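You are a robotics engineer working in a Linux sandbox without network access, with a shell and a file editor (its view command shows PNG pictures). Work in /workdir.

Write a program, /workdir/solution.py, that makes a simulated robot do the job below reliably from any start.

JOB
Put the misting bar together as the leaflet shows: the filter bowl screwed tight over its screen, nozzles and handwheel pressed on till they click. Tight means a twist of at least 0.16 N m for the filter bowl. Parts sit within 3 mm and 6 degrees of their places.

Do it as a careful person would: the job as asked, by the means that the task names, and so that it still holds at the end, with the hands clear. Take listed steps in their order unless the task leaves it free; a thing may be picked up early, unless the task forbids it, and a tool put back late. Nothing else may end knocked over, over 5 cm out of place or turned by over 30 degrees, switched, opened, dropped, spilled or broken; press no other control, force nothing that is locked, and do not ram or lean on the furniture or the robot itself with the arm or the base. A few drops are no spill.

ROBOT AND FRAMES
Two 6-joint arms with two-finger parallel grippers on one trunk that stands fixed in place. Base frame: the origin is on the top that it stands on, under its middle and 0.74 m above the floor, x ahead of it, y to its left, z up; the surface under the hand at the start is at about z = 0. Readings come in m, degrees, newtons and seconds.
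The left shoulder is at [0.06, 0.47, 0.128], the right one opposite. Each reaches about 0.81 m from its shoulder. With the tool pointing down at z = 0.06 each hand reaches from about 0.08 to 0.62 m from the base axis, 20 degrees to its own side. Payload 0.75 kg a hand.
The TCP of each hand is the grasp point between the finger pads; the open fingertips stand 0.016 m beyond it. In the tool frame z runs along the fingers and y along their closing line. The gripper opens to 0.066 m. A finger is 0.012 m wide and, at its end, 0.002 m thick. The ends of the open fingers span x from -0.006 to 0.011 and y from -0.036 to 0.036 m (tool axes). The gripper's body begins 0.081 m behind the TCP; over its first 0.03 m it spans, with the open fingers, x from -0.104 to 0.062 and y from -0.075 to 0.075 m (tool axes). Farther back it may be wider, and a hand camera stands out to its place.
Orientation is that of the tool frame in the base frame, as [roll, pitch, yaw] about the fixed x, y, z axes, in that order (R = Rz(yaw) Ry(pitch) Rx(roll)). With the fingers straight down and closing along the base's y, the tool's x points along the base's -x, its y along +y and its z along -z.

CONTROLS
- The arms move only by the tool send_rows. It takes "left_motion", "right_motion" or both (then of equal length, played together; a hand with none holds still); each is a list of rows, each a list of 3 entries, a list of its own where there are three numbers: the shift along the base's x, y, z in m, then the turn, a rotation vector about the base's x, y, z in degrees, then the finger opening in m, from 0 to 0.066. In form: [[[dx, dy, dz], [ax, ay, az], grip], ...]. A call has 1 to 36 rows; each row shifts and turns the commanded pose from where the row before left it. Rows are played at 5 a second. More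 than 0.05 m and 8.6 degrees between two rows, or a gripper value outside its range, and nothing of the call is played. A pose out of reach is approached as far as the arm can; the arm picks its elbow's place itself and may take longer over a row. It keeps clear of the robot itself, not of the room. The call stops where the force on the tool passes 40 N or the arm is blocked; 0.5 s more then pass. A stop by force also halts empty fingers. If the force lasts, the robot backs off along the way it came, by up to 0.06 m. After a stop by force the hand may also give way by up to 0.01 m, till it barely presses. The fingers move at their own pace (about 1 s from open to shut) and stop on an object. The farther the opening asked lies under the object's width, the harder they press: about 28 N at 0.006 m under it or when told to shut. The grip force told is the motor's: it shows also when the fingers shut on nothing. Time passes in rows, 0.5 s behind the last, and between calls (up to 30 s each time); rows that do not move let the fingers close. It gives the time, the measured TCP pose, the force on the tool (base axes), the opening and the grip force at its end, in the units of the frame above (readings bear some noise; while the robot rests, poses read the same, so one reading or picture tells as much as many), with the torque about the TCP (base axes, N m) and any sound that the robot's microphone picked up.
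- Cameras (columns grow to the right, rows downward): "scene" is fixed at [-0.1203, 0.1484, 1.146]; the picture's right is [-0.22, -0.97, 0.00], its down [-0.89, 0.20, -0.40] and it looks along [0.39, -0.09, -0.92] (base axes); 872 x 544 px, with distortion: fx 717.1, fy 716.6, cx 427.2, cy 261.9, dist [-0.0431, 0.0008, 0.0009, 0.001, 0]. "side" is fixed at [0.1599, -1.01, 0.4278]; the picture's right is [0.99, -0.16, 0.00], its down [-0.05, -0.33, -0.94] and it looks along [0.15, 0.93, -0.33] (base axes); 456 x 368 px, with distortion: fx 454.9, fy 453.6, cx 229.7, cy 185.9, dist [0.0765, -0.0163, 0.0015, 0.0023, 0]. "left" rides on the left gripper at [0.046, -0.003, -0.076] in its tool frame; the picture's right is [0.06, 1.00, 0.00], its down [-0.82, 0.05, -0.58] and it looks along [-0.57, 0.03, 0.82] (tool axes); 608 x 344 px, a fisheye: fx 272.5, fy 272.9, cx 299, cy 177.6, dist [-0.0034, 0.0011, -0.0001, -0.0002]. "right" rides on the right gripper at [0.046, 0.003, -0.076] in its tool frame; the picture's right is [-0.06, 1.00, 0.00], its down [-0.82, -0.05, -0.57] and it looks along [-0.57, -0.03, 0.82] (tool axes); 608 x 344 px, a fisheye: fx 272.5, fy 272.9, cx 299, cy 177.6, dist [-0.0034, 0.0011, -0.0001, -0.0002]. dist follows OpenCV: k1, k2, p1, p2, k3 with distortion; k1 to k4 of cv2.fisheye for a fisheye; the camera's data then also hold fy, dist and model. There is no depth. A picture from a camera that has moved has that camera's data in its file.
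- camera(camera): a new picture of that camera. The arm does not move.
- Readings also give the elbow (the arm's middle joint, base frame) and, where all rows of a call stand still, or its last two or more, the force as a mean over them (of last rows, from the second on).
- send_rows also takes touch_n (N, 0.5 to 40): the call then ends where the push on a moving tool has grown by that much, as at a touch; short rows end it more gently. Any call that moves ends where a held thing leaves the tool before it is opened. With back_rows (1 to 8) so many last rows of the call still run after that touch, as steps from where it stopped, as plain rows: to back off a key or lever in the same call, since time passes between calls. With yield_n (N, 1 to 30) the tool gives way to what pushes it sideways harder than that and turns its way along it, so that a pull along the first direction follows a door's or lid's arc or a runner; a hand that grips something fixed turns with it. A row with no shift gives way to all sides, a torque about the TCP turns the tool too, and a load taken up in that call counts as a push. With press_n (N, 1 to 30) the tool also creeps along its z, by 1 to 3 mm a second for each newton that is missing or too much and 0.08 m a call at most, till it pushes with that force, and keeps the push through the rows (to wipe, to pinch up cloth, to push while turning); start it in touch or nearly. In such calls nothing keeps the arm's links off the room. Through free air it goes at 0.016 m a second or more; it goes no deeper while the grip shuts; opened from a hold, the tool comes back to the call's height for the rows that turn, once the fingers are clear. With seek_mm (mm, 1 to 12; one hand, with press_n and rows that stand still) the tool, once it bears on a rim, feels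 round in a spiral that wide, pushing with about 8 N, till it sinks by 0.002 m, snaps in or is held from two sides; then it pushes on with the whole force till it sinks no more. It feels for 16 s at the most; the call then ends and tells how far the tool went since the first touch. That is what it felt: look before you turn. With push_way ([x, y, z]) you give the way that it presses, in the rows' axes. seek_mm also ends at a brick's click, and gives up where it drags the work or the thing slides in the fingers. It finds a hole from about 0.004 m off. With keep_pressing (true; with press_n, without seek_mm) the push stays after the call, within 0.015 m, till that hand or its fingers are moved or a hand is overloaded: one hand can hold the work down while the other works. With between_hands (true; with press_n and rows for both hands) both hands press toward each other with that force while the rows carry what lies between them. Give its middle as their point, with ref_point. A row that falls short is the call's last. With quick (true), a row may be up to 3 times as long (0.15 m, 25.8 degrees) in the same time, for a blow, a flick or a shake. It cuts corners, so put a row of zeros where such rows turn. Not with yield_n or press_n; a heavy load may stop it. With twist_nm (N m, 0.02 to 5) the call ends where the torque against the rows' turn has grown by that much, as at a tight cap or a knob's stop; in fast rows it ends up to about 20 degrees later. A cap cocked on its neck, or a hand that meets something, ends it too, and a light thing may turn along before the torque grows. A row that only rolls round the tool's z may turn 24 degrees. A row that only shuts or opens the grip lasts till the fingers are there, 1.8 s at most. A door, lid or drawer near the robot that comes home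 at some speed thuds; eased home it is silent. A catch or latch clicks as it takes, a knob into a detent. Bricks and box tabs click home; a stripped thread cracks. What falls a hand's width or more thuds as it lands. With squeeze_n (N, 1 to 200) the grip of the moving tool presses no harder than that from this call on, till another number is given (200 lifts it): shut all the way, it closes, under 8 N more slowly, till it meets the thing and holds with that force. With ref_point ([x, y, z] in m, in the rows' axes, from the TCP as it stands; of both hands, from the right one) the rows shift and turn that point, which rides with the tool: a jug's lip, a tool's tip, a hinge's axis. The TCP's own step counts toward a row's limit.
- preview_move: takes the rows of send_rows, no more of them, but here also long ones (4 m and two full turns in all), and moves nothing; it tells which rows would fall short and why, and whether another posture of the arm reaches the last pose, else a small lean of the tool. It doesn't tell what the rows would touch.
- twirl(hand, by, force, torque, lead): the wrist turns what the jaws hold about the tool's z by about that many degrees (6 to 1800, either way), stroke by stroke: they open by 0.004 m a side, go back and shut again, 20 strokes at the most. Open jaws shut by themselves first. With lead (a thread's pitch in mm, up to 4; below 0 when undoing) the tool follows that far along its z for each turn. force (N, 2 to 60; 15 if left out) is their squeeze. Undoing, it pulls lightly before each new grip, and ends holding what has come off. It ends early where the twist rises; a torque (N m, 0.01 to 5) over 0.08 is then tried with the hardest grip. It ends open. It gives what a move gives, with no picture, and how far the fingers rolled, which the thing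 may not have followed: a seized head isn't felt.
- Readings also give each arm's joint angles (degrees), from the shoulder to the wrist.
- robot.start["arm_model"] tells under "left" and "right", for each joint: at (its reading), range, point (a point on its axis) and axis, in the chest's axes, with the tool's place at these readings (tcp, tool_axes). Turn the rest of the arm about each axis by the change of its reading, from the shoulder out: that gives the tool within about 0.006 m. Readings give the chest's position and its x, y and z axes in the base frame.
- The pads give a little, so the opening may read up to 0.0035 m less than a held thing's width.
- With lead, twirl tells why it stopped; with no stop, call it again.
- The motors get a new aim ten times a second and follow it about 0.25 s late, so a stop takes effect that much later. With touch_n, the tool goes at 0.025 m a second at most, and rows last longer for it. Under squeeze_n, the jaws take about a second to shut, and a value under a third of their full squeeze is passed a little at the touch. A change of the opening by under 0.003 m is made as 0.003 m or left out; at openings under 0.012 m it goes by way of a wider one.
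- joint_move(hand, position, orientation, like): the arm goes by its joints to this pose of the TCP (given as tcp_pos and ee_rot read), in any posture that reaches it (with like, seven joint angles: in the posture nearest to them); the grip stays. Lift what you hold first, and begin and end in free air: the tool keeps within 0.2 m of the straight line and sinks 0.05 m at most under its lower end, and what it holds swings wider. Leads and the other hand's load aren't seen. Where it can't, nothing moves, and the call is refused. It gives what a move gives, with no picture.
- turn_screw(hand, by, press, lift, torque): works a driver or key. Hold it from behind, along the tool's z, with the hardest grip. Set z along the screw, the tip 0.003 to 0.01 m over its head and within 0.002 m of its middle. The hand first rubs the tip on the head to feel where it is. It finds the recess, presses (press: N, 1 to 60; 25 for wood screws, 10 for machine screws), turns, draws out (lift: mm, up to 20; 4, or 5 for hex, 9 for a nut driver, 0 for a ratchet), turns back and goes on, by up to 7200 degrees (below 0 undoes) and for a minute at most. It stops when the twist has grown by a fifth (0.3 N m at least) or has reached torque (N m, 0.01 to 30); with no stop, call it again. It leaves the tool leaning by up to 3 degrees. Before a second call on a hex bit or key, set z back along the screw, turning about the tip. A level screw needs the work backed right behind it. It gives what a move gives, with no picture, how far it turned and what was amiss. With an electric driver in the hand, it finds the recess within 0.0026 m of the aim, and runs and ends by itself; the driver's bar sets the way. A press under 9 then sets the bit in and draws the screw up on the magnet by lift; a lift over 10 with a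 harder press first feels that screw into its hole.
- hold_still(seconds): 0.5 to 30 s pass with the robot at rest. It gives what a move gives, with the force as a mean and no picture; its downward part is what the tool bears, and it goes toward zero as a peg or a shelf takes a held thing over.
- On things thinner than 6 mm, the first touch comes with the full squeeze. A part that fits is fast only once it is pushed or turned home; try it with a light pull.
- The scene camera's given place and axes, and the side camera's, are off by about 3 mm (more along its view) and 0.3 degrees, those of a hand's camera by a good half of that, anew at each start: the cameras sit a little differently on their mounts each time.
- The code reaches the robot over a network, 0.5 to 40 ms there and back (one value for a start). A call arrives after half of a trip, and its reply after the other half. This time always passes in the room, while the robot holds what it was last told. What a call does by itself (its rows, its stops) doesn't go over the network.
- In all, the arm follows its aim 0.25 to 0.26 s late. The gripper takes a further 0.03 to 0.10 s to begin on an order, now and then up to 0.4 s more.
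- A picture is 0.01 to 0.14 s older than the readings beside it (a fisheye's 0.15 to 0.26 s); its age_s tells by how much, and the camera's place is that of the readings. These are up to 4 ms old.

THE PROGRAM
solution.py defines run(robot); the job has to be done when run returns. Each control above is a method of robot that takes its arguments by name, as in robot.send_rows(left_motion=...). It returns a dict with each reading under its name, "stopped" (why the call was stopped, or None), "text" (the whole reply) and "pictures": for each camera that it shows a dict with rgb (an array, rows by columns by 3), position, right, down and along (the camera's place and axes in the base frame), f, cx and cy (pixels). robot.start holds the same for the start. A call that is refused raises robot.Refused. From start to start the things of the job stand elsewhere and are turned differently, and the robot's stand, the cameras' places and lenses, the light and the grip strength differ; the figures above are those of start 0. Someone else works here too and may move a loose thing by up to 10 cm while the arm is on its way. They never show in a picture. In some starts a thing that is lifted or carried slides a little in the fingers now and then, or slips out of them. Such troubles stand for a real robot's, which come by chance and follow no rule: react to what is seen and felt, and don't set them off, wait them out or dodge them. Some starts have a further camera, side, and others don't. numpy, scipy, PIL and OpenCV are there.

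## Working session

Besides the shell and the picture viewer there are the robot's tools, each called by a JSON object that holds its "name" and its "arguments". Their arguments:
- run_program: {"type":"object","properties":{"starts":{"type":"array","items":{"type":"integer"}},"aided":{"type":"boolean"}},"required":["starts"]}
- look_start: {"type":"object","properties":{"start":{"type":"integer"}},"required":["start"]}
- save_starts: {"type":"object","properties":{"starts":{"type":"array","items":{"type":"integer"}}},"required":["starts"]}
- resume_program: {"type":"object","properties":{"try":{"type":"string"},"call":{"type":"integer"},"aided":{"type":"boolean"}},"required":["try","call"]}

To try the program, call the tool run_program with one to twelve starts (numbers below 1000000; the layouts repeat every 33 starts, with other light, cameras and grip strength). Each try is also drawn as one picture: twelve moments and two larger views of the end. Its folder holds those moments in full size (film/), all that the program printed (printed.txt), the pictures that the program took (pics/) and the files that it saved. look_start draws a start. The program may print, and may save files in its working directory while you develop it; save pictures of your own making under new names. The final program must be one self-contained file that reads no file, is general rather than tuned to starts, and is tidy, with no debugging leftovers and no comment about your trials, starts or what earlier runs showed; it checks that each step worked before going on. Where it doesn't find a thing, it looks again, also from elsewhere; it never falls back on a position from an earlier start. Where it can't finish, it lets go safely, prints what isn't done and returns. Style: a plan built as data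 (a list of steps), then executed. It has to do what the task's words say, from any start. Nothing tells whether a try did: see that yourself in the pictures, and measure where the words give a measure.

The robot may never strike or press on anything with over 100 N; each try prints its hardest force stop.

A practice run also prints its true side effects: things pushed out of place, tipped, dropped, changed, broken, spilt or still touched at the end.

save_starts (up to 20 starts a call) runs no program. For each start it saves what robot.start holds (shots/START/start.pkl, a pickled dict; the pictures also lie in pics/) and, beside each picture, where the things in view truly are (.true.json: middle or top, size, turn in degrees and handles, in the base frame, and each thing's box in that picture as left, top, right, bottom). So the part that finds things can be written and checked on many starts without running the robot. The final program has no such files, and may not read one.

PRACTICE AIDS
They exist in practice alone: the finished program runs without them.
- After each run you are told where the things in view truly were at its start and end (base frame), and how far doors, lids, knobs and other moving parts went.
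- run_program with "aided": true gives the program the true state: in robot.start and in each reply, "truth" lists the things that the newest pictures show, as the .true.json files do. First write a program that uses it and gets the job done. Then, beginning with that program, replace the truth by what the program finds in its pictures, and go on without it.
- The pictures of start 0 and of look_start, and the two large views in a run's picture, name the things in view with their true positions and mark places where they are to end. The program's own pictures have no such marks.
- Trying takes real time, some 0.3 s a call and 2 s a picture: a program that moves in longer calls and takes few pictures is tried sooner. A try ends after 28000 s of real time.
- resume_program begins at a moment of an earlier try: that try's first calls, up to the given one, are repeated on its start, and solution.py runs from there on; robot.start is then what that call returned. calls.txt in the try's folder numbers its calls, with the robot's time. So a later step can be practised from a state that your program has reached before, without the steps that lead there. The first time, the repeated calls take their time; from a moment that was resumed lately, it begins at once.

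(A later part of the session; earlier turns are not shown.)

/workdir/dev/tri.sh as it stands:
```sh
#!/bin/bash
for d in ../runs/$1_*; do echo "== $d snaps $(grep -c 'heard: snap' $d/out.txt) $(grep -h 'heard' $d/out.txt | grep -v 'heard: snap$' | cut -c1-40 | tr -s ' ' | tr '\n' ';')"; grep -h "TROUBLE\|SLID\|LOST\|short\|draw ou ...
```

{"name": "run_program", "arguments": {"starts": [43,76,94,66,67,68,69,74]}}

```text
start 43: the program ran to its end; ended at 952 s after 449 calls; force stops 0; side effects: none; picture: runs/026_start43/film.png
truly, at the start (base frame, m): misting pipe middle [0.293, 0.015, 0.04], turned -86.0 degrees; black riser middle [0.435, -0.237, 0.053], turned -90.0 degrees; black riser middle [0.435, -0.289, 0.053], turned -90.0 degrees; black riser middle [0.435, -0.341, 0.053], turned -90.0 degrees; black riser middle [0.435, -0.393, 0.053], turned -90.0 degrees; filter screen middle [0.43, 0.265, 0.037], turned -90.0 degrees; orange mist nozzle middle [0.416, 0.044, 0.01], turned -111.0 degrees; orange mist nozzle middle [0.4, -0.07, 0.01], turned 71.0 degrees; orange mist nozzle middle [0.399, -0.018, 0.01], turned -176.0 degrees; orange mist nozzle middle [0.435, -0.128, 0.01], turned -111.0 degrees; filter bowl middle [0.43, 0.36, 0.04], turned 180.0 degrees; red handwheel middle [0.538, 0.304, 0.014], turned -121.0 degrees; leaflet middle [0.58, 0.005, 0.133], turned -90.0 degrees; parts board middle [0.39, -0.315, 0.012], turned -90.0 degrees; parts board middle [0.39, 0.33, 0.004], turned -90.0 degrees; seed cloth middle [0.326, -0.501, 0.024], its own corners [[0.227, -0.481, 0.014], [0.301, -0.509, 0.001], [0.419, -0.518, 0.001], [0.319, -0.46, 0.038]], 14% lying open
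truly, at the end (base frame, m): misting pipe middle [0.293, 0.015, 0.04], turned -86.0 degrees; black riser middle [0.302, -0.129, 0.092], turned -35.0 degrees; black riser middle [0.3, -0.08, 0.092], turned -86.0 degrees; black riser middle [0.296, -0.033, 0.092], turned -87.0 degrees; black riser middle [0.292, 0.015, 0.092], turned -106.0 degrees; filter screen middle [0.289, 0.076, 0.085], turned -114.0 degrees; orange mist nozzle middle [0.296, -0.033, 0.142], turned -174.0 degrees; orange mist nozzle middle [0.302, -0.129, 0.142], turned -62.0 degrees; orange mist nozzle middle [0.292, 0.016, 0.142], turned -164.0 degrees; orange mist nozzle middle [0.3, -0.079, 0.142], turned -178.0 degrees; filter bowl middle [0.289, 0.077, 0.088], turned 151.0 degrees; red handwheel middle [0.285, 0.139, 0.08], turned -168.0 degrees; seed cloth middle [0.326, -0.501, 0.024], its own corners [[0.227, -0.481, 0.014], [0.301, -0.509, 0.001], [0.419, -0.518, 0.001], [0.319, -0.46, 0.038]], 14% lying open; parts board middle [0.39, 0.33, 0.004], turned -90.0 degrees; parts board middle [0.389, -0.316, 0.012], turned -90.0 degrees
The misting bar is put together.

start 76: the program ran to its end; ended at 1098 s after 558 calls; force stops 0; side effects: none; picture: runs/026_start76/film.png
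truly, at the start (base frame, m): misting pipe middle [0.293, 0.015, 0.04], turned -86.0 degrees; black riser middle [0.435, -0.237, 0.053], turned -90.0 degrees; black riser middle [0.435, -0.289, 0.053], turned -90.0 degrees; black riser middle [0.435, -0.341, 0.053], turned -90.0 degrees; black riser middle [0.435, -0.393, 0.053], turned -90.0 degrees; filter screen middle [0.43, 0.265, 0.037], turned -90.0 degrees; orange mist nozzle middle [0.416, 0.044, 0.01], turned -111.0 degrees; orange mist nozzle middle [0.4, -0.07, 0.01], turned 71.0 degrees; orange mist nozzle middle [0.399, -0.018, 0.01], turned -176.0 degrees; orange mist nozzle middle [0.435, -0.128, 0.01], turned -111.0 degrees; filter bowl middle [0.43, 0.36, 0.04], turned 180.0 degrees; red handwheel middle [0.538, 0.304, 0.014], turned -121.0 degrees; leaflet middle [0.58, 0.005, 0.133], turned -90.0 degrees; parts board middle [0.39, -0.315, 0.012], turned -90.0 degrees; parts board middle [0.39, 0.33, 0.004], turned -90.0 degrees; seed cloth middle [0.326, -0.501, 0.024], its own corners [[0.227, -0.481, 0.014], [0.301, -0.509, 0.001], [0.419, -0.518, 0.001], [0.319, -0.46, 0.038]], 14% lying open
truly, at the end (base frame, m): misting pipe middle [0.293, 0.015, 0.04], turned -86.0 degrees; black riser middle [0.296, -0.033, 0.092], turned -76.0 degrees; black riser middle [0.303, -0.128, 0.092], turned -29.0 degrees; black riser middle [0.299, -0.081, 0.092], turned -86.0 degrees; black riser middle [0.293, 0.016, 0.092], turned -129.0 degrees; filter screen middle [0.289, 0.077, 0.085], turned -125.0 degrees; orange mist nozzle middle [0.296, -0.033, 0.142], turned -175.0 degrees; orange mist nozzle middle [0.302, -0.128, 0.142], turned -46.0 degrees; orange mist nozzle middle [0.292, 0.017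, 0.142], turned -135.0 degrees; orange mist nozzle middle [0.299, -0.081, 0.142], turned 179.0 degrees; filter bowl middle [0.289, 0.077, 0.088], turned 150.0 degrees; red handwheel middle [0.285, 0.139, 0.08], turned -158.0 degrees; seed cloth middle [0.326, -0.501, 0.024], its own corners [[0.227, -0.481, 0.014], [0.301, -0.509, 0.001], [0.419, -0.518, 0.001], [0.319, -0.46, 0.038]], 14% lying open; parts board middle [0.39, 0.33, 0.004], turned -90.0 degrees; parts board middle [0.389, -0.316, 0.012], turned -90.0 degrees
The misting bar is put together.

start 94: the program ran to its end; ended at 909 s after 461 calls; force stops 0; side effects: none; picture: runs/026_start94/film.png
truly, at the start (base frame, m): misting pipe middle [0.24, 0.012, 0.04], turned -91.0 degrees; black riser middle [0.385, -0.237, 0.053], turned -90.0 degrees; black riser middle [0.385, -0.289, 0.053], turned -90.0 degrees; black riser middle [0.385, -0.341, 0.053], turned -90.0 degrees; black riser middle [0.385, -0.393, 0.053], turned -90.0 degrees; filter screen middle [0.334, 0.267, 0.037], turned -98.0 degrees; orange mist nozzle middle [0.342, -0.043, 0.01], turned -164.0 degrees; orange mist nozzle middle [0.36, 0.065, 0.01], turned 89.0 degrees; orange mist nozzle middle [0.479, -0.449, 0.01], turned -147.0 degrees; orange mist nozzle middle [0.47, -0.293, 0.01], turned -42.0 degrees; filter bowl middle [0.348, 0.361, 0.04], turned 172.0 degrees; red handwheel middle [0.21, 0.369, 0.022], turned -136.0 degrees; parts board middle [0.34, -0.315, 0.012], turned -90.0 degrees; parts board middle [0.304, 0.337, 0.004], turned -98.0 degrees; seed cloth middle [0.276, -0.501, 0.024], its own corners [[0.177, -0.481, 0.014], [0.251, -0.509, 0.001], [0.369, -0.518, 0.001],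 [0.269, -0.46, 0.038]], 14% lying open; leaflet middle [0.553, -0.018, 0.133], turned -89.0 degrees
truly, at the end (base frame, m): misting pipe middle [0.24, 0.012, 0.04], turned -91.0 degrees; black riser middle [0.239, -0.034, 0.092], turned -91.0 degrees; black riser middle [0.238, -0.131, 0.092], turned -31.0 degrees; black riser middle [0.239, -0.083, 0.092], turned -91.0 degrees; black riser middle [0.24, 0.013, 0.092], turned -110.0 degrees; filter screen middle [0.241, 0.074, 0.086], turned -118.0 degrees; orange mist nozzle middle [0.238, -0.131, 0.142], turned 180.0 degrees; orange mist nozzle middle [0.239, -0.083, 0.142], turned -169.0 degrees; orange mist nozzle middle [0.239, -0.034, 0.142], turned -20.0 degrees; orange mist nozzle middle [0.24, 0.012, 0.142], turned -30.0 degrees; filter bowl middle [0.241, 0.075, 0.088], turned 123.0 degrees; red handwheel middle [0.242, 0.137, 0.08], turned -166.0 degrees; seed cloth middle [0.276, -0.501, 0.024], its own corners [[0.177, -0.481, 0.014], [0.251, -0.509, 0.001], [0.369, -0.518, 0.001], [0.269, -0.46, 0.038]], 14% lying open; parts board middle [0.304, 0.337, 0.004], turned -98.0 degrees; parts board middle [0.338, -0.317, 0.012], turned -90.0 degrees
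The misting bar is put together.

start 66: the program ran to its end; ended at 834 s after 435 calls; force stops 0; side effects: none; picture: runs/026_start66/film.png
truly, at the start (base frame, m): misting pipe middle [0.309, 0.015, 0.04], turned -86.0 degrees; black riser middle [0.435, -0.237, 0.053], turned -90.0 degrees; black riser middle [0.435, -0.289, 0.053], turned -90.0 degrees; black riser middle [0.435, -0.341, 0.053], turned -90.0 degrees; black riser middle [0.435, -0.393, 0.053], turned -90.0 degrees; filter screen middle [0.43, 0.265, 0.037], turned -90.0 degrees; orange mist nozzle middle [0.168, -0.244, 0.01], turned 127.0 degrees; orange mist nozzle middle [0.501, -0.48, 0.01], turned 104.0 degrees; orange mist nozzle middle [0.407, -0.138, 0.01], turned 46.0 degrees; orange mist nozzle middle [0.243, -0.244, 0.01], turned 162.0 degrees; filter bowl middle [0.43, 0.36, 0.04], turned -180.0 degrees; red handwheel middle [0.331, 0.402, 0.022], turned 57.0 degrees; parts board middle [0.39, 0.33, 0.004], turned -90.0 degrees; parts board middle [0.39, -0.315, 0.012], turned -90.0 degrees; seed cloth middle [0.327, -0.5, 0.024], its own corners [[0.228, -0.481, 0.014], [0.302, -0.509, 0.001], [0.419, -0.518, 0.001], [0.319, -0.46, 0.038]], 14% lying open
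truly, at the end (base frame, m): misting pipe middle [0.309, 0.015, 0.04], turned -86.0 degrees; black riser middle [0.316, -0.08, 0.092], turned -87.0 degrees; black riser middle [0.319, -0.128, 0.092], turned -27.0 degrees; black riser middle [0.313, -0.032, 0.092], turned -103.0 degrees; black riser middle [0.309, 0.016, 0.092], turned -106.0 degrees; filter screen middle [0.305, 0.077, 0.085], turned -115.0 degrees; orange mist nozzle middle [0.308, 0.016, 0.142], turned 164.0 degrees; orange mist nozzle middle [0.316, -0.08, 0.142], turned -121.0 degrees; orange mist nozzle middle [0.319, -0.128, 0.142], turned -46.0 degrees; orange mist nozzle middle [0.313, -0.032, 0.142], turned 174.0 degrees; filter bowl middle [0.304, 0.078, 0.088], turned 133.0 degrees; red handwheel middle [0.3, 0.14, 0.08], turned 0.0 degrees; seed cloth middle [0.327, -0.5, 0.024], its own corners [[0.228, -0.481, 0.014], [0.302, -0.509, 0.001], [0.419, -0.518, 0.001], [0.319, -0.46, 0.038]], 14% lying open; parts board middle [0.39, 0.33, 0.004], turned -90.0 degrees; parts board middle [0.387, -0.316, 0.012], turned -90.0 degrees
The misting bar is put together.

start 67: the program ran to its end; ended at 1356 s after 657 calls; force stops 0; side effects: none; picture: runs/026_start67/film.png
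truly, at the start (base frame, m): misting pipe middle [0.279, -0.005, 0.04], turned -92.0 degrees; black riser middle [0.385, -0.237, 0.053], turned -90.0 degrees; black riser middle [0.385, -0.289, 0.053], turned -90.0 degrees; black riser middle [0.385, -0.341, 0.053], turned -90.0 degrees; black riser middle [0.385, -0.393, 0.053], turned -90.0 degrees; filter screen middle [0.36, 0.265, 0.037], turned -84.0 degrees; orange mist nozzle middle [0.452, -0.25, 0.013], turned -18.0 degrees; orange mist nozzle middle [0.243, -0.268, 0.018], turned -122.0 degrees; orange mist nozzle middle [0.404, -0.146, 0.01], turned 111.0 degrees; orange mist nozzle middle [0.212, -0.417, 0.01], turned -156.0 degrees; filter bowl middle [0.35, 0.359, 0.04], turned -174.0 degrees; red handwheel middle [0.238, 0.279, 0.022], turned -161.0 degrees; seed cloth middle [0.276, -0.501, 0.024], its own corners [[0.177, -0.481, 0.014], [0.251, -0.509, 0.001], [0.369, -0.518, 0.001], [0.269, -0.46, 0.038]], 14% lying open; parts board middle [0.34, -0.315, 0.012], turned -90.0 degrees; parts board middle [0.314, 0.325, 0.004], turned -84.0 degrees
truly, at the end (base frame, m): misting pipe middle [0.279, -0.005, 0.04], turned -92.0 degrees; black riser middle [0.276, -0.102, 0.092], turned -92.0 degrees; black riser middle [0.275, -0.149, 0.092], turned -32.0 degrees; black riser middle [0.278, -0.053, 0.092], turned -76.0 degrees; black riser middle [0.278, -0.005, 0.092], turned -111.0 degrees; filter screen middle [0.282, 0.057, 0.085], turned -115.0 degrees; orange mist nozzle middle [0.275, -0.149, 0.142], turned -140.0 degrees; orange mist nozzle middle [0.277, -0.103, 0.142], turned 169.0 degrees; orange mist nozzle middle [0.277, -0.005, 0.142], turned -172.0 degrees; orange mist nozzle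 middle [0.278, -0.052, 0.142], turned -8.0 degrees; filter bowl middle [0.281, 0.057, 0.088], turned 102.0 degrees; red handwheel middle [0.283, 0.119, 0.08], turned -128.0 degrees; seed cloth middle [0.276, -0.501, 0.024], its own corners [[0.177, -0.481, 0.014], [0.251, -0.509, 0.001], [0.369, -0.518, 0.001], [0.269, -0.46, 0.038]], 14% lying open; parts board middle [0.314, 0.325, 0.004], turned -84.0 degrees; parts board middle [0.338, -0.316, 0.012], turned -90.0 degrees
The misting bar is put together.

start 68: the program ran to its end; ended at 1019 s after 534 calls; force stops 0; side effects: none; picture: runs/026_start68/film.png
truly, at the start (base frame, m): misting pipe middle [0.246, 0.004, 0.04], turned -91.0 degrees; black riser middle [0.404, -0.249, 0.053], turned -93.0 degrees; black riser middle [0.402, -0.301, 0.053], turned -93.0 degrees; black riser middle [0.4, -0.353, 0.053], turned -93.0 degrees; black riser middle [0.397, -0.405, 0.053], turned -93.0 degrees; filter screen middle [0.372, 0.275, 0.037], turned -88.0 degrees; orange mist nozzle middle [0.308, -0.409, 0.018], turned -70.0 degrees; orange mist nozzle middle [0.195, -0.251, 0.01], turned 56.0 degrees; orange mist nozzle middle [0.352, -0.074, 0.01], turned 146.0 degrees; orange mist nozzle middle [0.455, -0.335, 0.018], turned -76.0 degrees; filter bowl middle [0.369, 0.37, 0.04], turned -178.0 degrees; red handwheel middle [0.285, 0.251, 0.022], turned 165.0 degrees; seed cloth middle [0.276, -0.501, 0.024], its own corners [[0.177, -0.481, 0.014], [0.251, -0.509, 0.001], [0.369, -0.518, 0.001], [0.269, -0.46, 0.038]], 14% lying open; parts board middle [0.356, -0.325, 0.012], turned -93.0 degrees; parts board middle [0.33, 0.339, 0.004], turned -88.0 degrees
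truly, at the end (base frame, m): misting pipe middle [0.246, 0.004, 0.04], turned -91.0 degrees; black riser middle [0.244, -0.139, 0.092], turned -54.0 degrees; black riser middle [0.245, -0.092, 0.092], turned -94.0 degrees; black riser middle [0.246, 0.005, 0.092], turned -115.0 degrees; black riser middle [0.245, -0.043, 0.092], turned -14.0 degrees; filter screen middle [0.247, 0.066, 0.086], turned -120.0 degrees; orange mist nozzle middle [0.245, -0.14, 0.143], turned -34.0 degrees; orange mist nozzle middle [0.245, -0.043, 0.142], turned -7.0 degrees; orange mist nozzle middle [0.245, -0.092, 0.142], turned -18.0 degrees; orange mist nozzle middle [0.245, 0.006, 0.142], turned 36.0 degrees; filter bowl middle [0.247, 0.067, 0.088], turned 125.0 degrees; red handwheel middle [0.247, 0.129, 0.08], turned 123.0 degrees; seed cloth middle [0.276, -0.501, 0.024], its own corners [[0.177, -0.481, 0.014], [0.251, -0.509, 0.001], [0.369, -0.518, 0.001], [0.269, -0.46, 0.038]], 14% lying open; parts board middle [0.358, -0.324, 0.012], turned -92.0 degrees; parts board middle [0.33, 0.339, 0.004], turned -88.0 degrees
The misting bar is put together.

start 69: the program ran to its end; ended at 935 s after 481 calls; force stops 0; side effects: none; picture: runs/026_start69/film.png
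truly, at the start (base frame, m): misting pipe middle [0.247, 0.008, 0.04], turned -105.0 degrees; black riser middle [0.385, -0.237, 0.053], turned -90.0 degrees; black riser middle [0.385, -0.289, 0.053], turned -90.0 degrees; black riser middle [0.385, -0.341, 0.053], turned -90.0 degrees; black riser middle [0.385, -0.393, 0.053], turned -90.0 degrees; filter screen middle [0.362, 0.269, 0.037], turned -94.0 degrees; orange mist nozzle middle [0.565, -0.265, 0.01], turned 158.0 degrees; orange mist nozzle middle [0.477, -0.451, 0.01], turned -166.0 degrees; orange mist nozzle middle [0.308, -0.432, 0.012], turned -152.0 degrees; orange mist nozzle middle [0.163, -0.303, 0.01], turned 98.0 degrees; filter bowl middle [0.368, 0.364, 0.04], turned 176.0 degrees; red handwheel middle [0.19, 0.234, 0.014], turned 91.0 degrees; parts board middle [0.34, -0.315, 0.012], turned -90.0 degrees; seed cloth middle [0.276, -0.501, 0.024], its own corners [[0.177, -0.481, 0.014], [0.251, -0.509, 0.001], [0.369, -0.518, 0.001], [0.269, -0.46, 0.038]], 14% lying open; parts board middle [0.326, 0.336, 0.004], turned -94.0 degrees
truly, at the end (base frame, m): misting pipe middle [0.247, 0.008, 0.04], turned -105.0 degrees; black riser middle [0.21, -0.13, 0.092], turned -54.0 degrees; black riser middle [0.222, -0.085, 0.092], turned -105.0 degrees; black riser middle [0.235, -0.038, 0.092], turned -106.0 degrees; black riser middle [0.247, 0.009, 0.092], turned -116.0 degrees; filter screen middle [0.263, 0.068, 0.086], turned -139.0 degrees; orange mist nozzle middle [0.247, 0.01, 0.142], turned 34.0 degrees; orange mist nozzle middle [0.235, -0.037, 0.142], turned -23.0 degrees; orange mist nozzle middle [0.21, -0.129, 0.143], turned -85.0 degrees; orange mist nozzle middle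 [0.221, -0.085, 0.142], turned -18.0 degrees; filter bowl middle [0.263, 0.068, 0.088], turned 120.0 degrees; red handwheel middle [0.28, 0.128, 0.08], turned 95.0 degrees; seed cloth middle [0.276, -0.501, 0.024], its own corners [[0.177, -0.481, 0.014], [0.251, -0.509, 0.001], [0.369, -0.518, 0.001], [0.269, -0.46, 0.038]], 14% lying open; parts board middle [0.326, 0.336, 0.004], turned -94.0 degrees; parts board middle [0.338, -0.316, 0.012], turned -90.0 degrees
The misting bar is put together.

start 74: the program ran to its end; ended at 913 s after 460 calls; force stops 1, the hardest at 40 N; side effects: none; picture: runs/026_start74/film.png
truly, at the start (base frame, m): misting pipe middle [0.311, 0.014, 0.04], turned -89.0 degrees; black riser middle [0.435, -0.237, 0.053], turned -90.0 degrees; black riser middle [0.435, -0.289, 0.053], turned -90.0 degrees; black riser middle [0.435, -0.341, 0.053], turned -90.0 degrees; black riser middle [0.435, -0.393, 0.053], turned -90.0 degrees; filter screen middle [0.43, 0.265, 0.037], turned -90.0 degrees; orange mist nozzle middle [0.531, -0.258, 0.01], turned -170.0 degrees; orange mist nozzle middle [0.297, -0.275, 0.018], turned 85.0 degrees; orange mist nozzle middle [0.334, -0.213, 0.018], turned 126.0 degrees; orange mist nozzle middle [0.583, -0.277, 0.01], turned -115.0 degrees; filter bowl middle [0.43, 0.36, 0.04], turned 180.0 degrees; red handwheel middle [0.418, 0.044, 0.014], turned 159.0 degrees; seed cloth middle [0.326, -0.501, 0.024], its own corners [[0.227, -0.481, 0.014], [0.301, -0.509, 0.001], [0.419, -0.518, 0.001], [0.319, -0.46, 0.038]], 14% lying open; parts board middle [0.39, -0.315, 0.012], turned -90.0 degrees; leaflet middle [0.58, 0.005, 0.133], turned -90.0 degrees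; parts board middle [0.39, 0.33, 0.004], turned -90.0 degrees
truly, at the end (base frame, m): misting pipe middle [0.311, 0.015, 0.04], turned -89.0 degrees; black riser middle [0.313, -0.129, 0.092], turned -39.0 degrees; black riser middle [0.312, -0.033, 0.092], turned -90.0 degrees; black riser middle [0.313, -0.081, 0.092], turned -19.0 degrees; black riser middle [0.311, 0.015, 0.092], turned -110.0 degrees; filter screen middle [0.31, 0.077, 0.085], turned -118.0 degrees; orange mist nozzle middle [0.311, 0.015, 0.142], turned 161.0 degrees; orange mist nozzle middle [0.314, -0.08, 0.142], turned 169.0 degrees; orange mist nozzle middle [0.313, -0.129, 0.142], turned 164.0 degrees; orange mist nozzle middle [0.312, -0.033, 0.142], turned 165.0 degrees; filter bowl middle [0.31, 0.077, 0.088], turned -177.0 degrees; red handwheel middle [0.309, 0.139, 0.08], turned 160.0 degrees; seed cloth middle [0.326, -0.501, 0.024], its own corners [[0.227, -0.481, 0.014], [0.301, -0.509, 0.001], [0.419, -0.518, 0.001], [0.319, -0.46, 0.038]], 14% lying open; parts board middle [0.39, 0.33, 0.004], turned -90.0 degrees; parts board middle [0.387, -0.317, 0.012], turned -91.0 degrees
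The misting bar is put together.
```

```bash
cd /workdir/dev && ./tri.sh 026; grep -h "standing" ../runs/026_*/out.txt | awk '{print $3,$4}' | tr '\n' ';' | cut -c1-2500; echo; grep -h END ../runs/026_*/out.txt
```

```text
== ../runs/026_start43 snaps 5 
 285     held 896 0.33 0.86 [ 0.2  -0.11  3.65] SLID #35
== ../runs/026_start66 snaps 5 
 752     held 330 0.38 0.77 [-1.4  -1.45  0.75] SLID #85
== ../runs/026_start67 snaps 5 
 114 TROUBLE stopped in row 4 (left hand): the held thing left the tool; the commanded pose is now the measured one
 250 TROUBLE the filter bowl is not where it was
 700     right hand out of reach, approached as far as the arm can: row 5 (row 5: the arm would meet the robot's body; short by 0.
 701     right hand out of reach, approached as far as the arm can: row 5 (row 5: the arm would meet the robot's body; short by 0.
 703     right hand out of reach, approached as far as the arm can: row 5 (row 5: the arm would meet the robot's body; short by 0.
 704     right hand out of reach, approached as far as the arm can: row 5 (row 5: the arm would meet the robot's body; short by 0.
 706     right hand out of reach, approached as far as the arm can: row 5 (row 5: the arm would meet the robot's body; short by 0.
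 707     right hand out of reach, approached as far as the arm can: row 5 (row 5: the arm would meet the robot's body; short by 0.
 708     right hand out of reach, approached as far as the arm can: row 1 (row 1: the arm would meet the robot's body; short by 0.
 711 TROUBLE the fingers did not get round the nozzle as they should
 728   draw out right [ 0.04 -0.06  0.  ] [-0.09  0.49 -0.87]
 755 TROUBLE the nozzle lay where it could not be grasped
 871 TROUBLE the fingers did not get round the nozzle as they should
 920     right hand out of reach, approached as far as the arm can: row 1 (row 1: the arm would meet the robot's body; short by 0.
 922 TROUBLE the fingers did not get round the nozzle as they should
 942 TROUBLE the nozzle is not where it was
 956 TROUBLE the nozzle is not where it was
1146 TROUBLE the nozzle is not where it was
1202 TROUBLE the nozzle is not where it was
1246 TROUBLE stopped in row 5 (right hand): the held thing left the tool; the commanded pose is now the measured one
1289     held 278 0.64 0.8 [0.49 0.24 0.59] SLID #149
== ../runs/026_start68 snaps 5 
 188     lift 3 miss [-1.13 -0.07  0.19] F [ 0.13 -0.05 -1.35] open 24.8 12.8
 704     held 209 0.54 0.71 [-2.38 -1.13  1.67] SLID #82
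 747     held 209 0.63 0.82 [-0.83 -1.28  2.07] SLID #88
 758 TROUBLE nozzle 1 does not go onto its seat
== ../runs/026_start69 snaps 5 
 176     lift 3 miss [ 0.82 -0.22  1.95] F [ 0.78 -1.69 -0.63] open 25.0 16.0
== ../runs/026_start74 snaps 5 
 198 TROUBLE the filter bowl is not where it was
== ../runs/026_start76 snaps 5 
== ../runs/026_start94 snaps 5 
 177     lift 3 miss [-0.07 -0.05  0.02] F [ 0.41  0.16 -1.31] open 24.9 12.6
 627 TROUBLE the nozzle is not where it was
0.87 1.0;0.8 1.0;0.64 1.0;0.8 1.0;0.77 1.0;0.75 1.0;0.8 1.0;0.6 -0.03;0.95 0.01;0.82 -0.04;0.56 0.05;0.87 1.0;0.78 1.0;0.14 0.14;0.78 1.0;0.81 1.0;0.81 1.0;0.78 1.0;0.8 0.01;0.76 -0.01;0.62 -0.09;0.75 -0.0;0.85 1.0;0.86 1.0;0.72 1.0;0.6 1.0;0.59 1.0;0.83 1.0;0.84 1.0;0.84 1.0;0.81 1.0;0.81 -0.03;0.79 -0.01;0.89 0.03;0.7 0.02;0.0 0.0;0.0 -0.01;0.0 0.06;0.83 -0.02;0.48 -0.02;0.0 -0.11;0.91 -0.01;0.92 -0.0;0.84 -0.0;0.82 -0.0;0.76 1.0;0.68 1.0;0.65 1.0;0.74 1.0;0.81 1.0;0.8 1.0;0.75 1.0;0.82 -0.03;0.79 -0.04;0.69 0.02;0.76 0.03;0.62 0.0;0.89 1.0;0.72 1.0;0.67 1.0;0.82 1.0;0.79 1.0;0.77 1.0;0.83 1.0;0.78 0.02;0.84 0.01;0.5 -0.03;0.78 0.04;0.52 0.24;0.87 1.0;0.8 1.0;0.02 0.35;0.66 1.0;0.83 1.0;0.81 1.0;0.82 1.0;0.83 1.0;0.84 -0.03;0.92 0.05;0.52 0.11;0.56 0.09;0.9 1.0;0.69 1.0;0.63 1.0;0.85 1.0;0.82 1.0;0.84 1.0;0.77 1.0;0.79 -0.0;0.93 0.0;0.89 -0.04;0.79 0.06;0.92 1.0;0.71 1.0;0.64 1.0;0.77 1.0;0.78 1.0;0.66 1.0;0.73 1.0;0.72 -0.02;0.65 0.0;0.5 -0.02;0.88 0.01;0.56 0.03;

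 951 END real 1157 s
 834 END real 1012 s
1356 END real 1449 s
1019 END real 1222 s
 934 END real 1088 s
 912 END real 1094 s
1098 END real 1251 s
 908 END real 1070 s
```

```bash
cd /workdir/dev && awk '$1>=670 && $1<=1300' ../runs/026_start67/out.txt | grep -v "pipe \|push " | cut -c1-220 | head -190
```

```text
 683     seat riser 4 0.78 [-0.21 -0.02 -0.    0.09  0.15 -0.67] #77
 683 STEP press nozzle 1 on 0 (real 831 s)
 688     standing 0.81 -0.03
 688   stock right #78
 688       nozzle [ 209.7 -416.4    9.4] tilt 92 head -64 sc 0.86
 688   grasp nozzle [ 209.7 -416.4    9.4] tilt 92 head -64 sc 0.86 right 3.56 slant -130 38.0
 697     pre nozzle [ 211.6 -416.9    9.6] tilt 93 head -64 sc 0.86 0.85 [ 1.89 -0.49  0.2 ] #79
 700     right hand out of reach, approached as far as the arm can: row 5 (row 5: the arm would meet the robot's body; short by 0.007 m and 0.0 degrees)
 701     right hand out of reach, approached as far as the arm can: row 5 (row 5: the arm would meet the robot's body; short by 0.005 m and 0.0 degrees)
 703     right hand out of reach, approached as far as the arm can: row 5 (row 5: the arm would meet the robot's body; short by 0.005 m and 0.0 degrees)
 704     right hand out of reach, approached as far as the arm can: row 5 (row 5: the arm would meet the robot's body; short by 0.006 m and 0.0 degrees)
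 706     right hand out of reach, approached as far as the arm can: row 5 (row 5: the arm would meet the robot's body; short by 0.007 m and 0.0 degrees)
 707     right hand out of reach, approached as far as the arm can: row 5 (row 5: the arm would meet the robot's body; short by 0.005 m and 0.0 degrees)
 708     right hand out of reach, approached as far as the arm can: row 1 (row 1: the arm would meet the robot's body; short by 0.004 m and 0.0 degrees)
 708     at grasp miss [-7.34 11.75 16.26] F [-0.1  0.5  0.3] open 37.8 0.1
 708     shut miss [-7.34 11.75 16.26] F [-0.1  0.5  0.3] open 37.8 0.1
 711 TROUBLE the fingers did not get round the nozzle as they should
 711 STEP press nozzle 1 on 1 (real 850 s)
 720   stock scene #81
 720       nozzle [ 486.  -212.5    9.8] tilt 91 head -47 sc 0.87
 720       nozzle [ 211.3 -418.3    9.9] tilt 90 head -65 sc 0.85
 720       nozzle [ 401.5 -145.4    9.9] tilt 89 head 113 sc 0.79
 720       nozzle [ 239.3 -269.7   20.3] tilt 86 head -124 sc 0.71
 728     standing 0.79 -0.01
 728   stock right #82
 728       nozzle [ 485.6 -211.4    9.8] tilt 91 head -46 sc 0.87
 728   draw out right [ 0.04 -0.06  0.  ] [-0.09  0.49 -0.87]
 755 TROUBLE the nozzle lay where it could not be grasped
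 755 STEP press nozzle 1 on 2 (real 881 s)
 763   stock scene #84
 763       nozzle [ 485.4 -212.4    9.9] tilt 90 head -46 sc 0.86
 763       nozzle [ 211.3 -418.2    9.9] tilt 90 head -64 sc 0.86
 763       nozzle [ 401.4 -145.3    9.9] tilt 89 head 114 sc 0.80
 763       nozzle [ 239.3 -269.7   20.3] tilt 86 head -125 sc 0.72
 771     standing 0.89 0.03
 771   stock right #85
 771       nozzle [ 485.8 -212.1    9.9] tilt 90 head -46 sc 0.91
 771       nozzle [ 400.8 -144.3   10. ] tilt 88 head 112 sc 0.89
 771   grasp nozzle [ 400.8 -144.3   10. ] tilt 88 head 112 sc 0.89 right 1.63 slant -60 38.0
 780     pre nozzle [ 401.  -145.1   10.8] tilt 89 head 112 sc 0.89 0.88 [ 0.25 -0.75  0.79] #86
 795     at grasp miss [-2.09 -0.05  1.68] F [0.57 0.67 0.51] open 37.8 0.1
 796     shut miss [-1.97 -0.25  1.68] F [0.18 0.39 0.29] open 18.7 24.9
 796     ref True 0.9 [ 0.04  0.05  0.38  1.12  0.08 -1.79] #87
 798   seating right 1.43
 814     held 353 0.81 0.85 [-0.4  -0.58  1.13]  #88
 826     lined up miss [-0.45  1.01  1.92] F [0.2  0.4  0.88] open 18.7 24.4
 832     heard: snap
 839     seat nozzle 1 0.65 [-0.08  0.34 -0.   -0.01 -1.03 -0.61] #91
 839 STEP press nozzle 2 on 0 (real 970 s)
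 848     standing 0.7 0.02
 848   stock right #92
 848       nozzle [ 239.9 -269.3   18.3] tilt 90 head -124 sc 0.80
 848   grasp nozzle [ 239.9 -269.3   18.3] tilt 90 head -124 sc 0.80 right 1.63 slant -60 38.0
 853     pre nozzle [ 239.7 -269.2   17.3] tilt 91 head -123 sc 0.80 0.48 [-0.12  0.14 -1.  ] #93
 868     at grasp miss [-0.98 -9.08 -2.93] F [-1.05 -1.31 -0.13] open 37.8 0.0
 868     shut miss [-0.98 -9.08 -2.93] F [-1.05 -1.31 -0.13] open 37.8 0.0
 871 TROUBLE the fingers did not get round the nozzle as they should
 871 STEP press nozzle 2 on 1 (real 992 s)
 878   stock scene #95
 878       nozzle [ 212.  -417.9    9.9] tilt 90 head -65 sc 0.86
 878       nozzle [ 486.4 -212.1    9.9] tilt 90 head -44 sc 0.85
 878       nozzle [ 239.9 -269.4   20.4] tilt 86 head -124 sc 0.72
 888     standing 0.0 0.0
 888   stock right #96
 888   grasp nozzle [ 209.3 -415.2    9.8] tilt 90 head -66 sc 0.75 right 3.72 slant 130 38.0
 906     pre nozzle [ 210.8 -415.7   10.3] tilt 92 head -64 sc 0.75 0.87 [ 1.47 -0.52  0.55] #97
 920     right hand out of reach, approached as far as the arm can: row 1 (row 1: the arm would meet the robot's body; short by 0.004 m and 0.0 degrees)
 920     at grasp miss [-5.69  6.85 10.95] F [0.4 0.7 0.7] open 37.8 0.1
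 920     shut miss [-5.69  6.85 10.95] F [0.4 0.7 0.7] open 37.8 0.1
 922 TROUBLE the fingers did not get round the nozzle as they should
 922 STEP press nozzle 2 on 2 (real 1028 s)
 933   stock scene #99
 933       nozzle [ 486.4 -212.1    9.8] tilt 90 head -45 sc 0.87
 933       nozzle [ 212.  -417.7    9.9] tilt 90 head -65 sc 0.86
 933       nozzle [ 239.9 -269.3   20.4] tilt 86 head -124 sc 0.71
 942     standing 0.0 -0.01
 942   stock right #100
 942 TROUBLE the nozzle is not where it was
 942 STEP press nozzle 2 on 3 (real 1044 s)
 948   stock scene #102
 948       nozzle [ 212.1 -417.7    9.9] tilt 90 head -64 sc 0.86
 948       nozzle [ 239.9 -269.3   20.4] tilt 86 head -125 sc 0.71
 956     standing 0.0 0.06
 956   stock right #103
 956 TROUBLE the nozzle is not where it was
 956 STEP press nozzle 2 on 4 (real 1057 s)
 962   stock scene #105
 962       nozzle [ 212.1 -417.6    9.9] tilt 90 head -65 sc 0.86
 969     standing 0.83 -0.02
 969   stock right #106
 969       nozzle [ 209.4 -416.4    9.7] tilt 91 head -65 sc 0.88
 969   grasp nozzle [ 209.4 -416.4    9.7] tilt 91 head -65 sc 0.88 right 4.01 slant -90 34.0
 978     pre nozzle [ 210.  -416.1    9.6] tilt 90 head -64 sc 0.88 0.9 [ 0.63  0.28 -0.1 ] #107
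 993     at grasp miss [-3.8  -0.39  0.36] F [ 0.43 -0.21  0.82] open 33.9 0.1
 994     shut miss [-4.33 -0.61  0.15] F [ 0.67 -0.19  0.57] open 19.1 24.8
 994     ref True 0.8 [-0.01  0.48  0.34 -1.32  0.09  1.42] #108
 996   seating right 2.24
1006     held 371 0.69 0.7 [ 0.87 -0.15  0.49]  #109
1018     lined up miss [ 0.21 -1.24  1.34] F [-0.23  0.75  0.52] open 19.1 25.0
1025     heard: snap
1032     seat nozzle 2 0.5 [-0.21  0.15 -0.    0.29  0.26  1.22] #112
1032 STEP press nozzle 3 on 0 (real 1141 s)
1044     standing 0.48 -0.02
1044   stock right #113
1044       nozzle [ 239.5 -268.9   19.6] tilt 92 head -124 sc 0.73
1044   grasp nozzle [ 239.5 -268.9   19.6] tilt 92 head -124 sc 0.73 right 2.54 slant 75 38.0
1053     pre nozzle [ 239.  -268.2   17.5] tilt 91 head -124 sc 0.73 0.62 [-0.53  0.69 -2.13] #114
1067     at grasp miss [-1.99 -4.82 -0.24] F [0.68 0.15 0.62] open 37.8 0.1
1069     shut miss [-2.39 -4.6  -0.56] F [0.59 0.01 0.62] open 18.7 25.2
1069     ref True 0.7 [ 0.03 -2.98 -0.36 -0.26  0.07 -0.5 ] #115
1071   seating right 1.94
1082     held 306 0.67 0.72 [-1.8  -0.22  0.32]  #116
1094     lined up miss [-0.04  0.2  -1.25] F [-0.4   0.34  0.72] open 18.7 25.2
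1100     heard: snap
1107     seat nozzle 3 0.56 [-1.23  1.34 -0.    2.2   0.43  0.83] #119
1107 STEP press nozzle 4 on 0 (real 1223 s)
1117   stock scene #121
1125   stock left #122
1125   stock scene #123
1129   stock left #124
1129   stock scene #125
1134   stock left #126
1146     standing 0.0 -0.11
1146   stock right #127
1146 TROUBLE the nozzle is not where it was
1146 STEP press nozzle 4 on 1 (real 1257 s)
1153   stock scene #129
1153   stock scene #131
1164   stock left #132
1164   stock scene #133
1168   stock left #134
1168   stock scene #135
1174   stock left #136
1185     standing 0.91 -0.01
1185   stock right #137
1185       nozzle [ 484.8 -211.6    9.8] tilt 90 head -47 sc 0.92
1185   grasp nozzle [ 484.8 -211.6    9.8] tilt 90 head -47 sc 0.92 right 3.48 slant -45 29.0
1202     pre nozzle [ 484.8 -211.6    9.8] tilt 90 head -47 sc 0.92 0.0 [ 0. -0.  0.] #138
1202 TROUBLE the nozzle is not where it was
1202 STEP press nozzle 4 on 2 (real 1305 s)
1211   stock scene #140
1211       nozzle [ 484.8 -211.6    9.8] tilt 90 head -47 sc 0.55
1219     standing 0.92 -0.0
1219   stock right #141
1219       nozzle [ 484.8 -211.5    9.9] tilt 90 head -46 sc 0.90
1219   grasp nozzle [ 484.8 -211.5    9.9] tilt 90 head -46 sc 0.90 right 3.52 slant 60 34.0
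1229     pre nozzle [ 484.3 -210.8   10.3] tilt 89 head -46 sc 0.90 0.9 [-0.49  0.7   0.32] #142
1242     at grasp miss [-1.03 -3.07  2.11] F [0.89 0.04 0.62] open 33.9 0.1
1243     shut miss [-1.25 -2.9   1.41] F [ 0.09 -0.17  1.09] open 18.7 24.7
1243     ref True 0.84 [ 0.04  1.41 -0.46  0.12  0.11 -0.83] #143
1245   seating right 1.77
1246 TROUBLE stopped in row 5 (right hand): the held thing left the tool; the commanded pose is now the measured one
1246 STEP press nozzle 4 on 3 (real 1338 s)
1255   stock scene #145
1255       nozzle [ 471.3 -199.1    9.9] tilt 90 head -57 sc 0.84
1264     standing 0.84 -0.0
1264   stock right #146
1264       nozzle [ 469.8 -199.     9.9] tilt 90 head -56 sc 0.92
1264   grasp nozzle [ 469.8 -199.     9.9] tilt 90 head -56 sc 0.92 right 5.5 slant -109 48.0
1270     pre nozzle [ 469.8 -198.8   10.4] tilt 90 head -55 sc 0.92 0.77 [-0.02  0.24  0.45] #147
1275     at grasp miss [-0.4  -0.44 -1.21] F [-1.62 -1.58  0.02] open 48.0 0.0
1276     shut miss [ 0.27 -0.   -1.15] F [-1.87 -1.62  0.4 ] open 29.3 24.6
1276     ref True 0.78 [-0.14  0.02 -0.23 -0.36 -0.05 -0.52] #148
1278   seating right inf
1278   set down nozzle [ 100.  -140.     9.9] tilt 90 head -100 sc 1.00
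1289     held 278 0.64 0.8 [0.49 0.24 0.59] SLID #149
```

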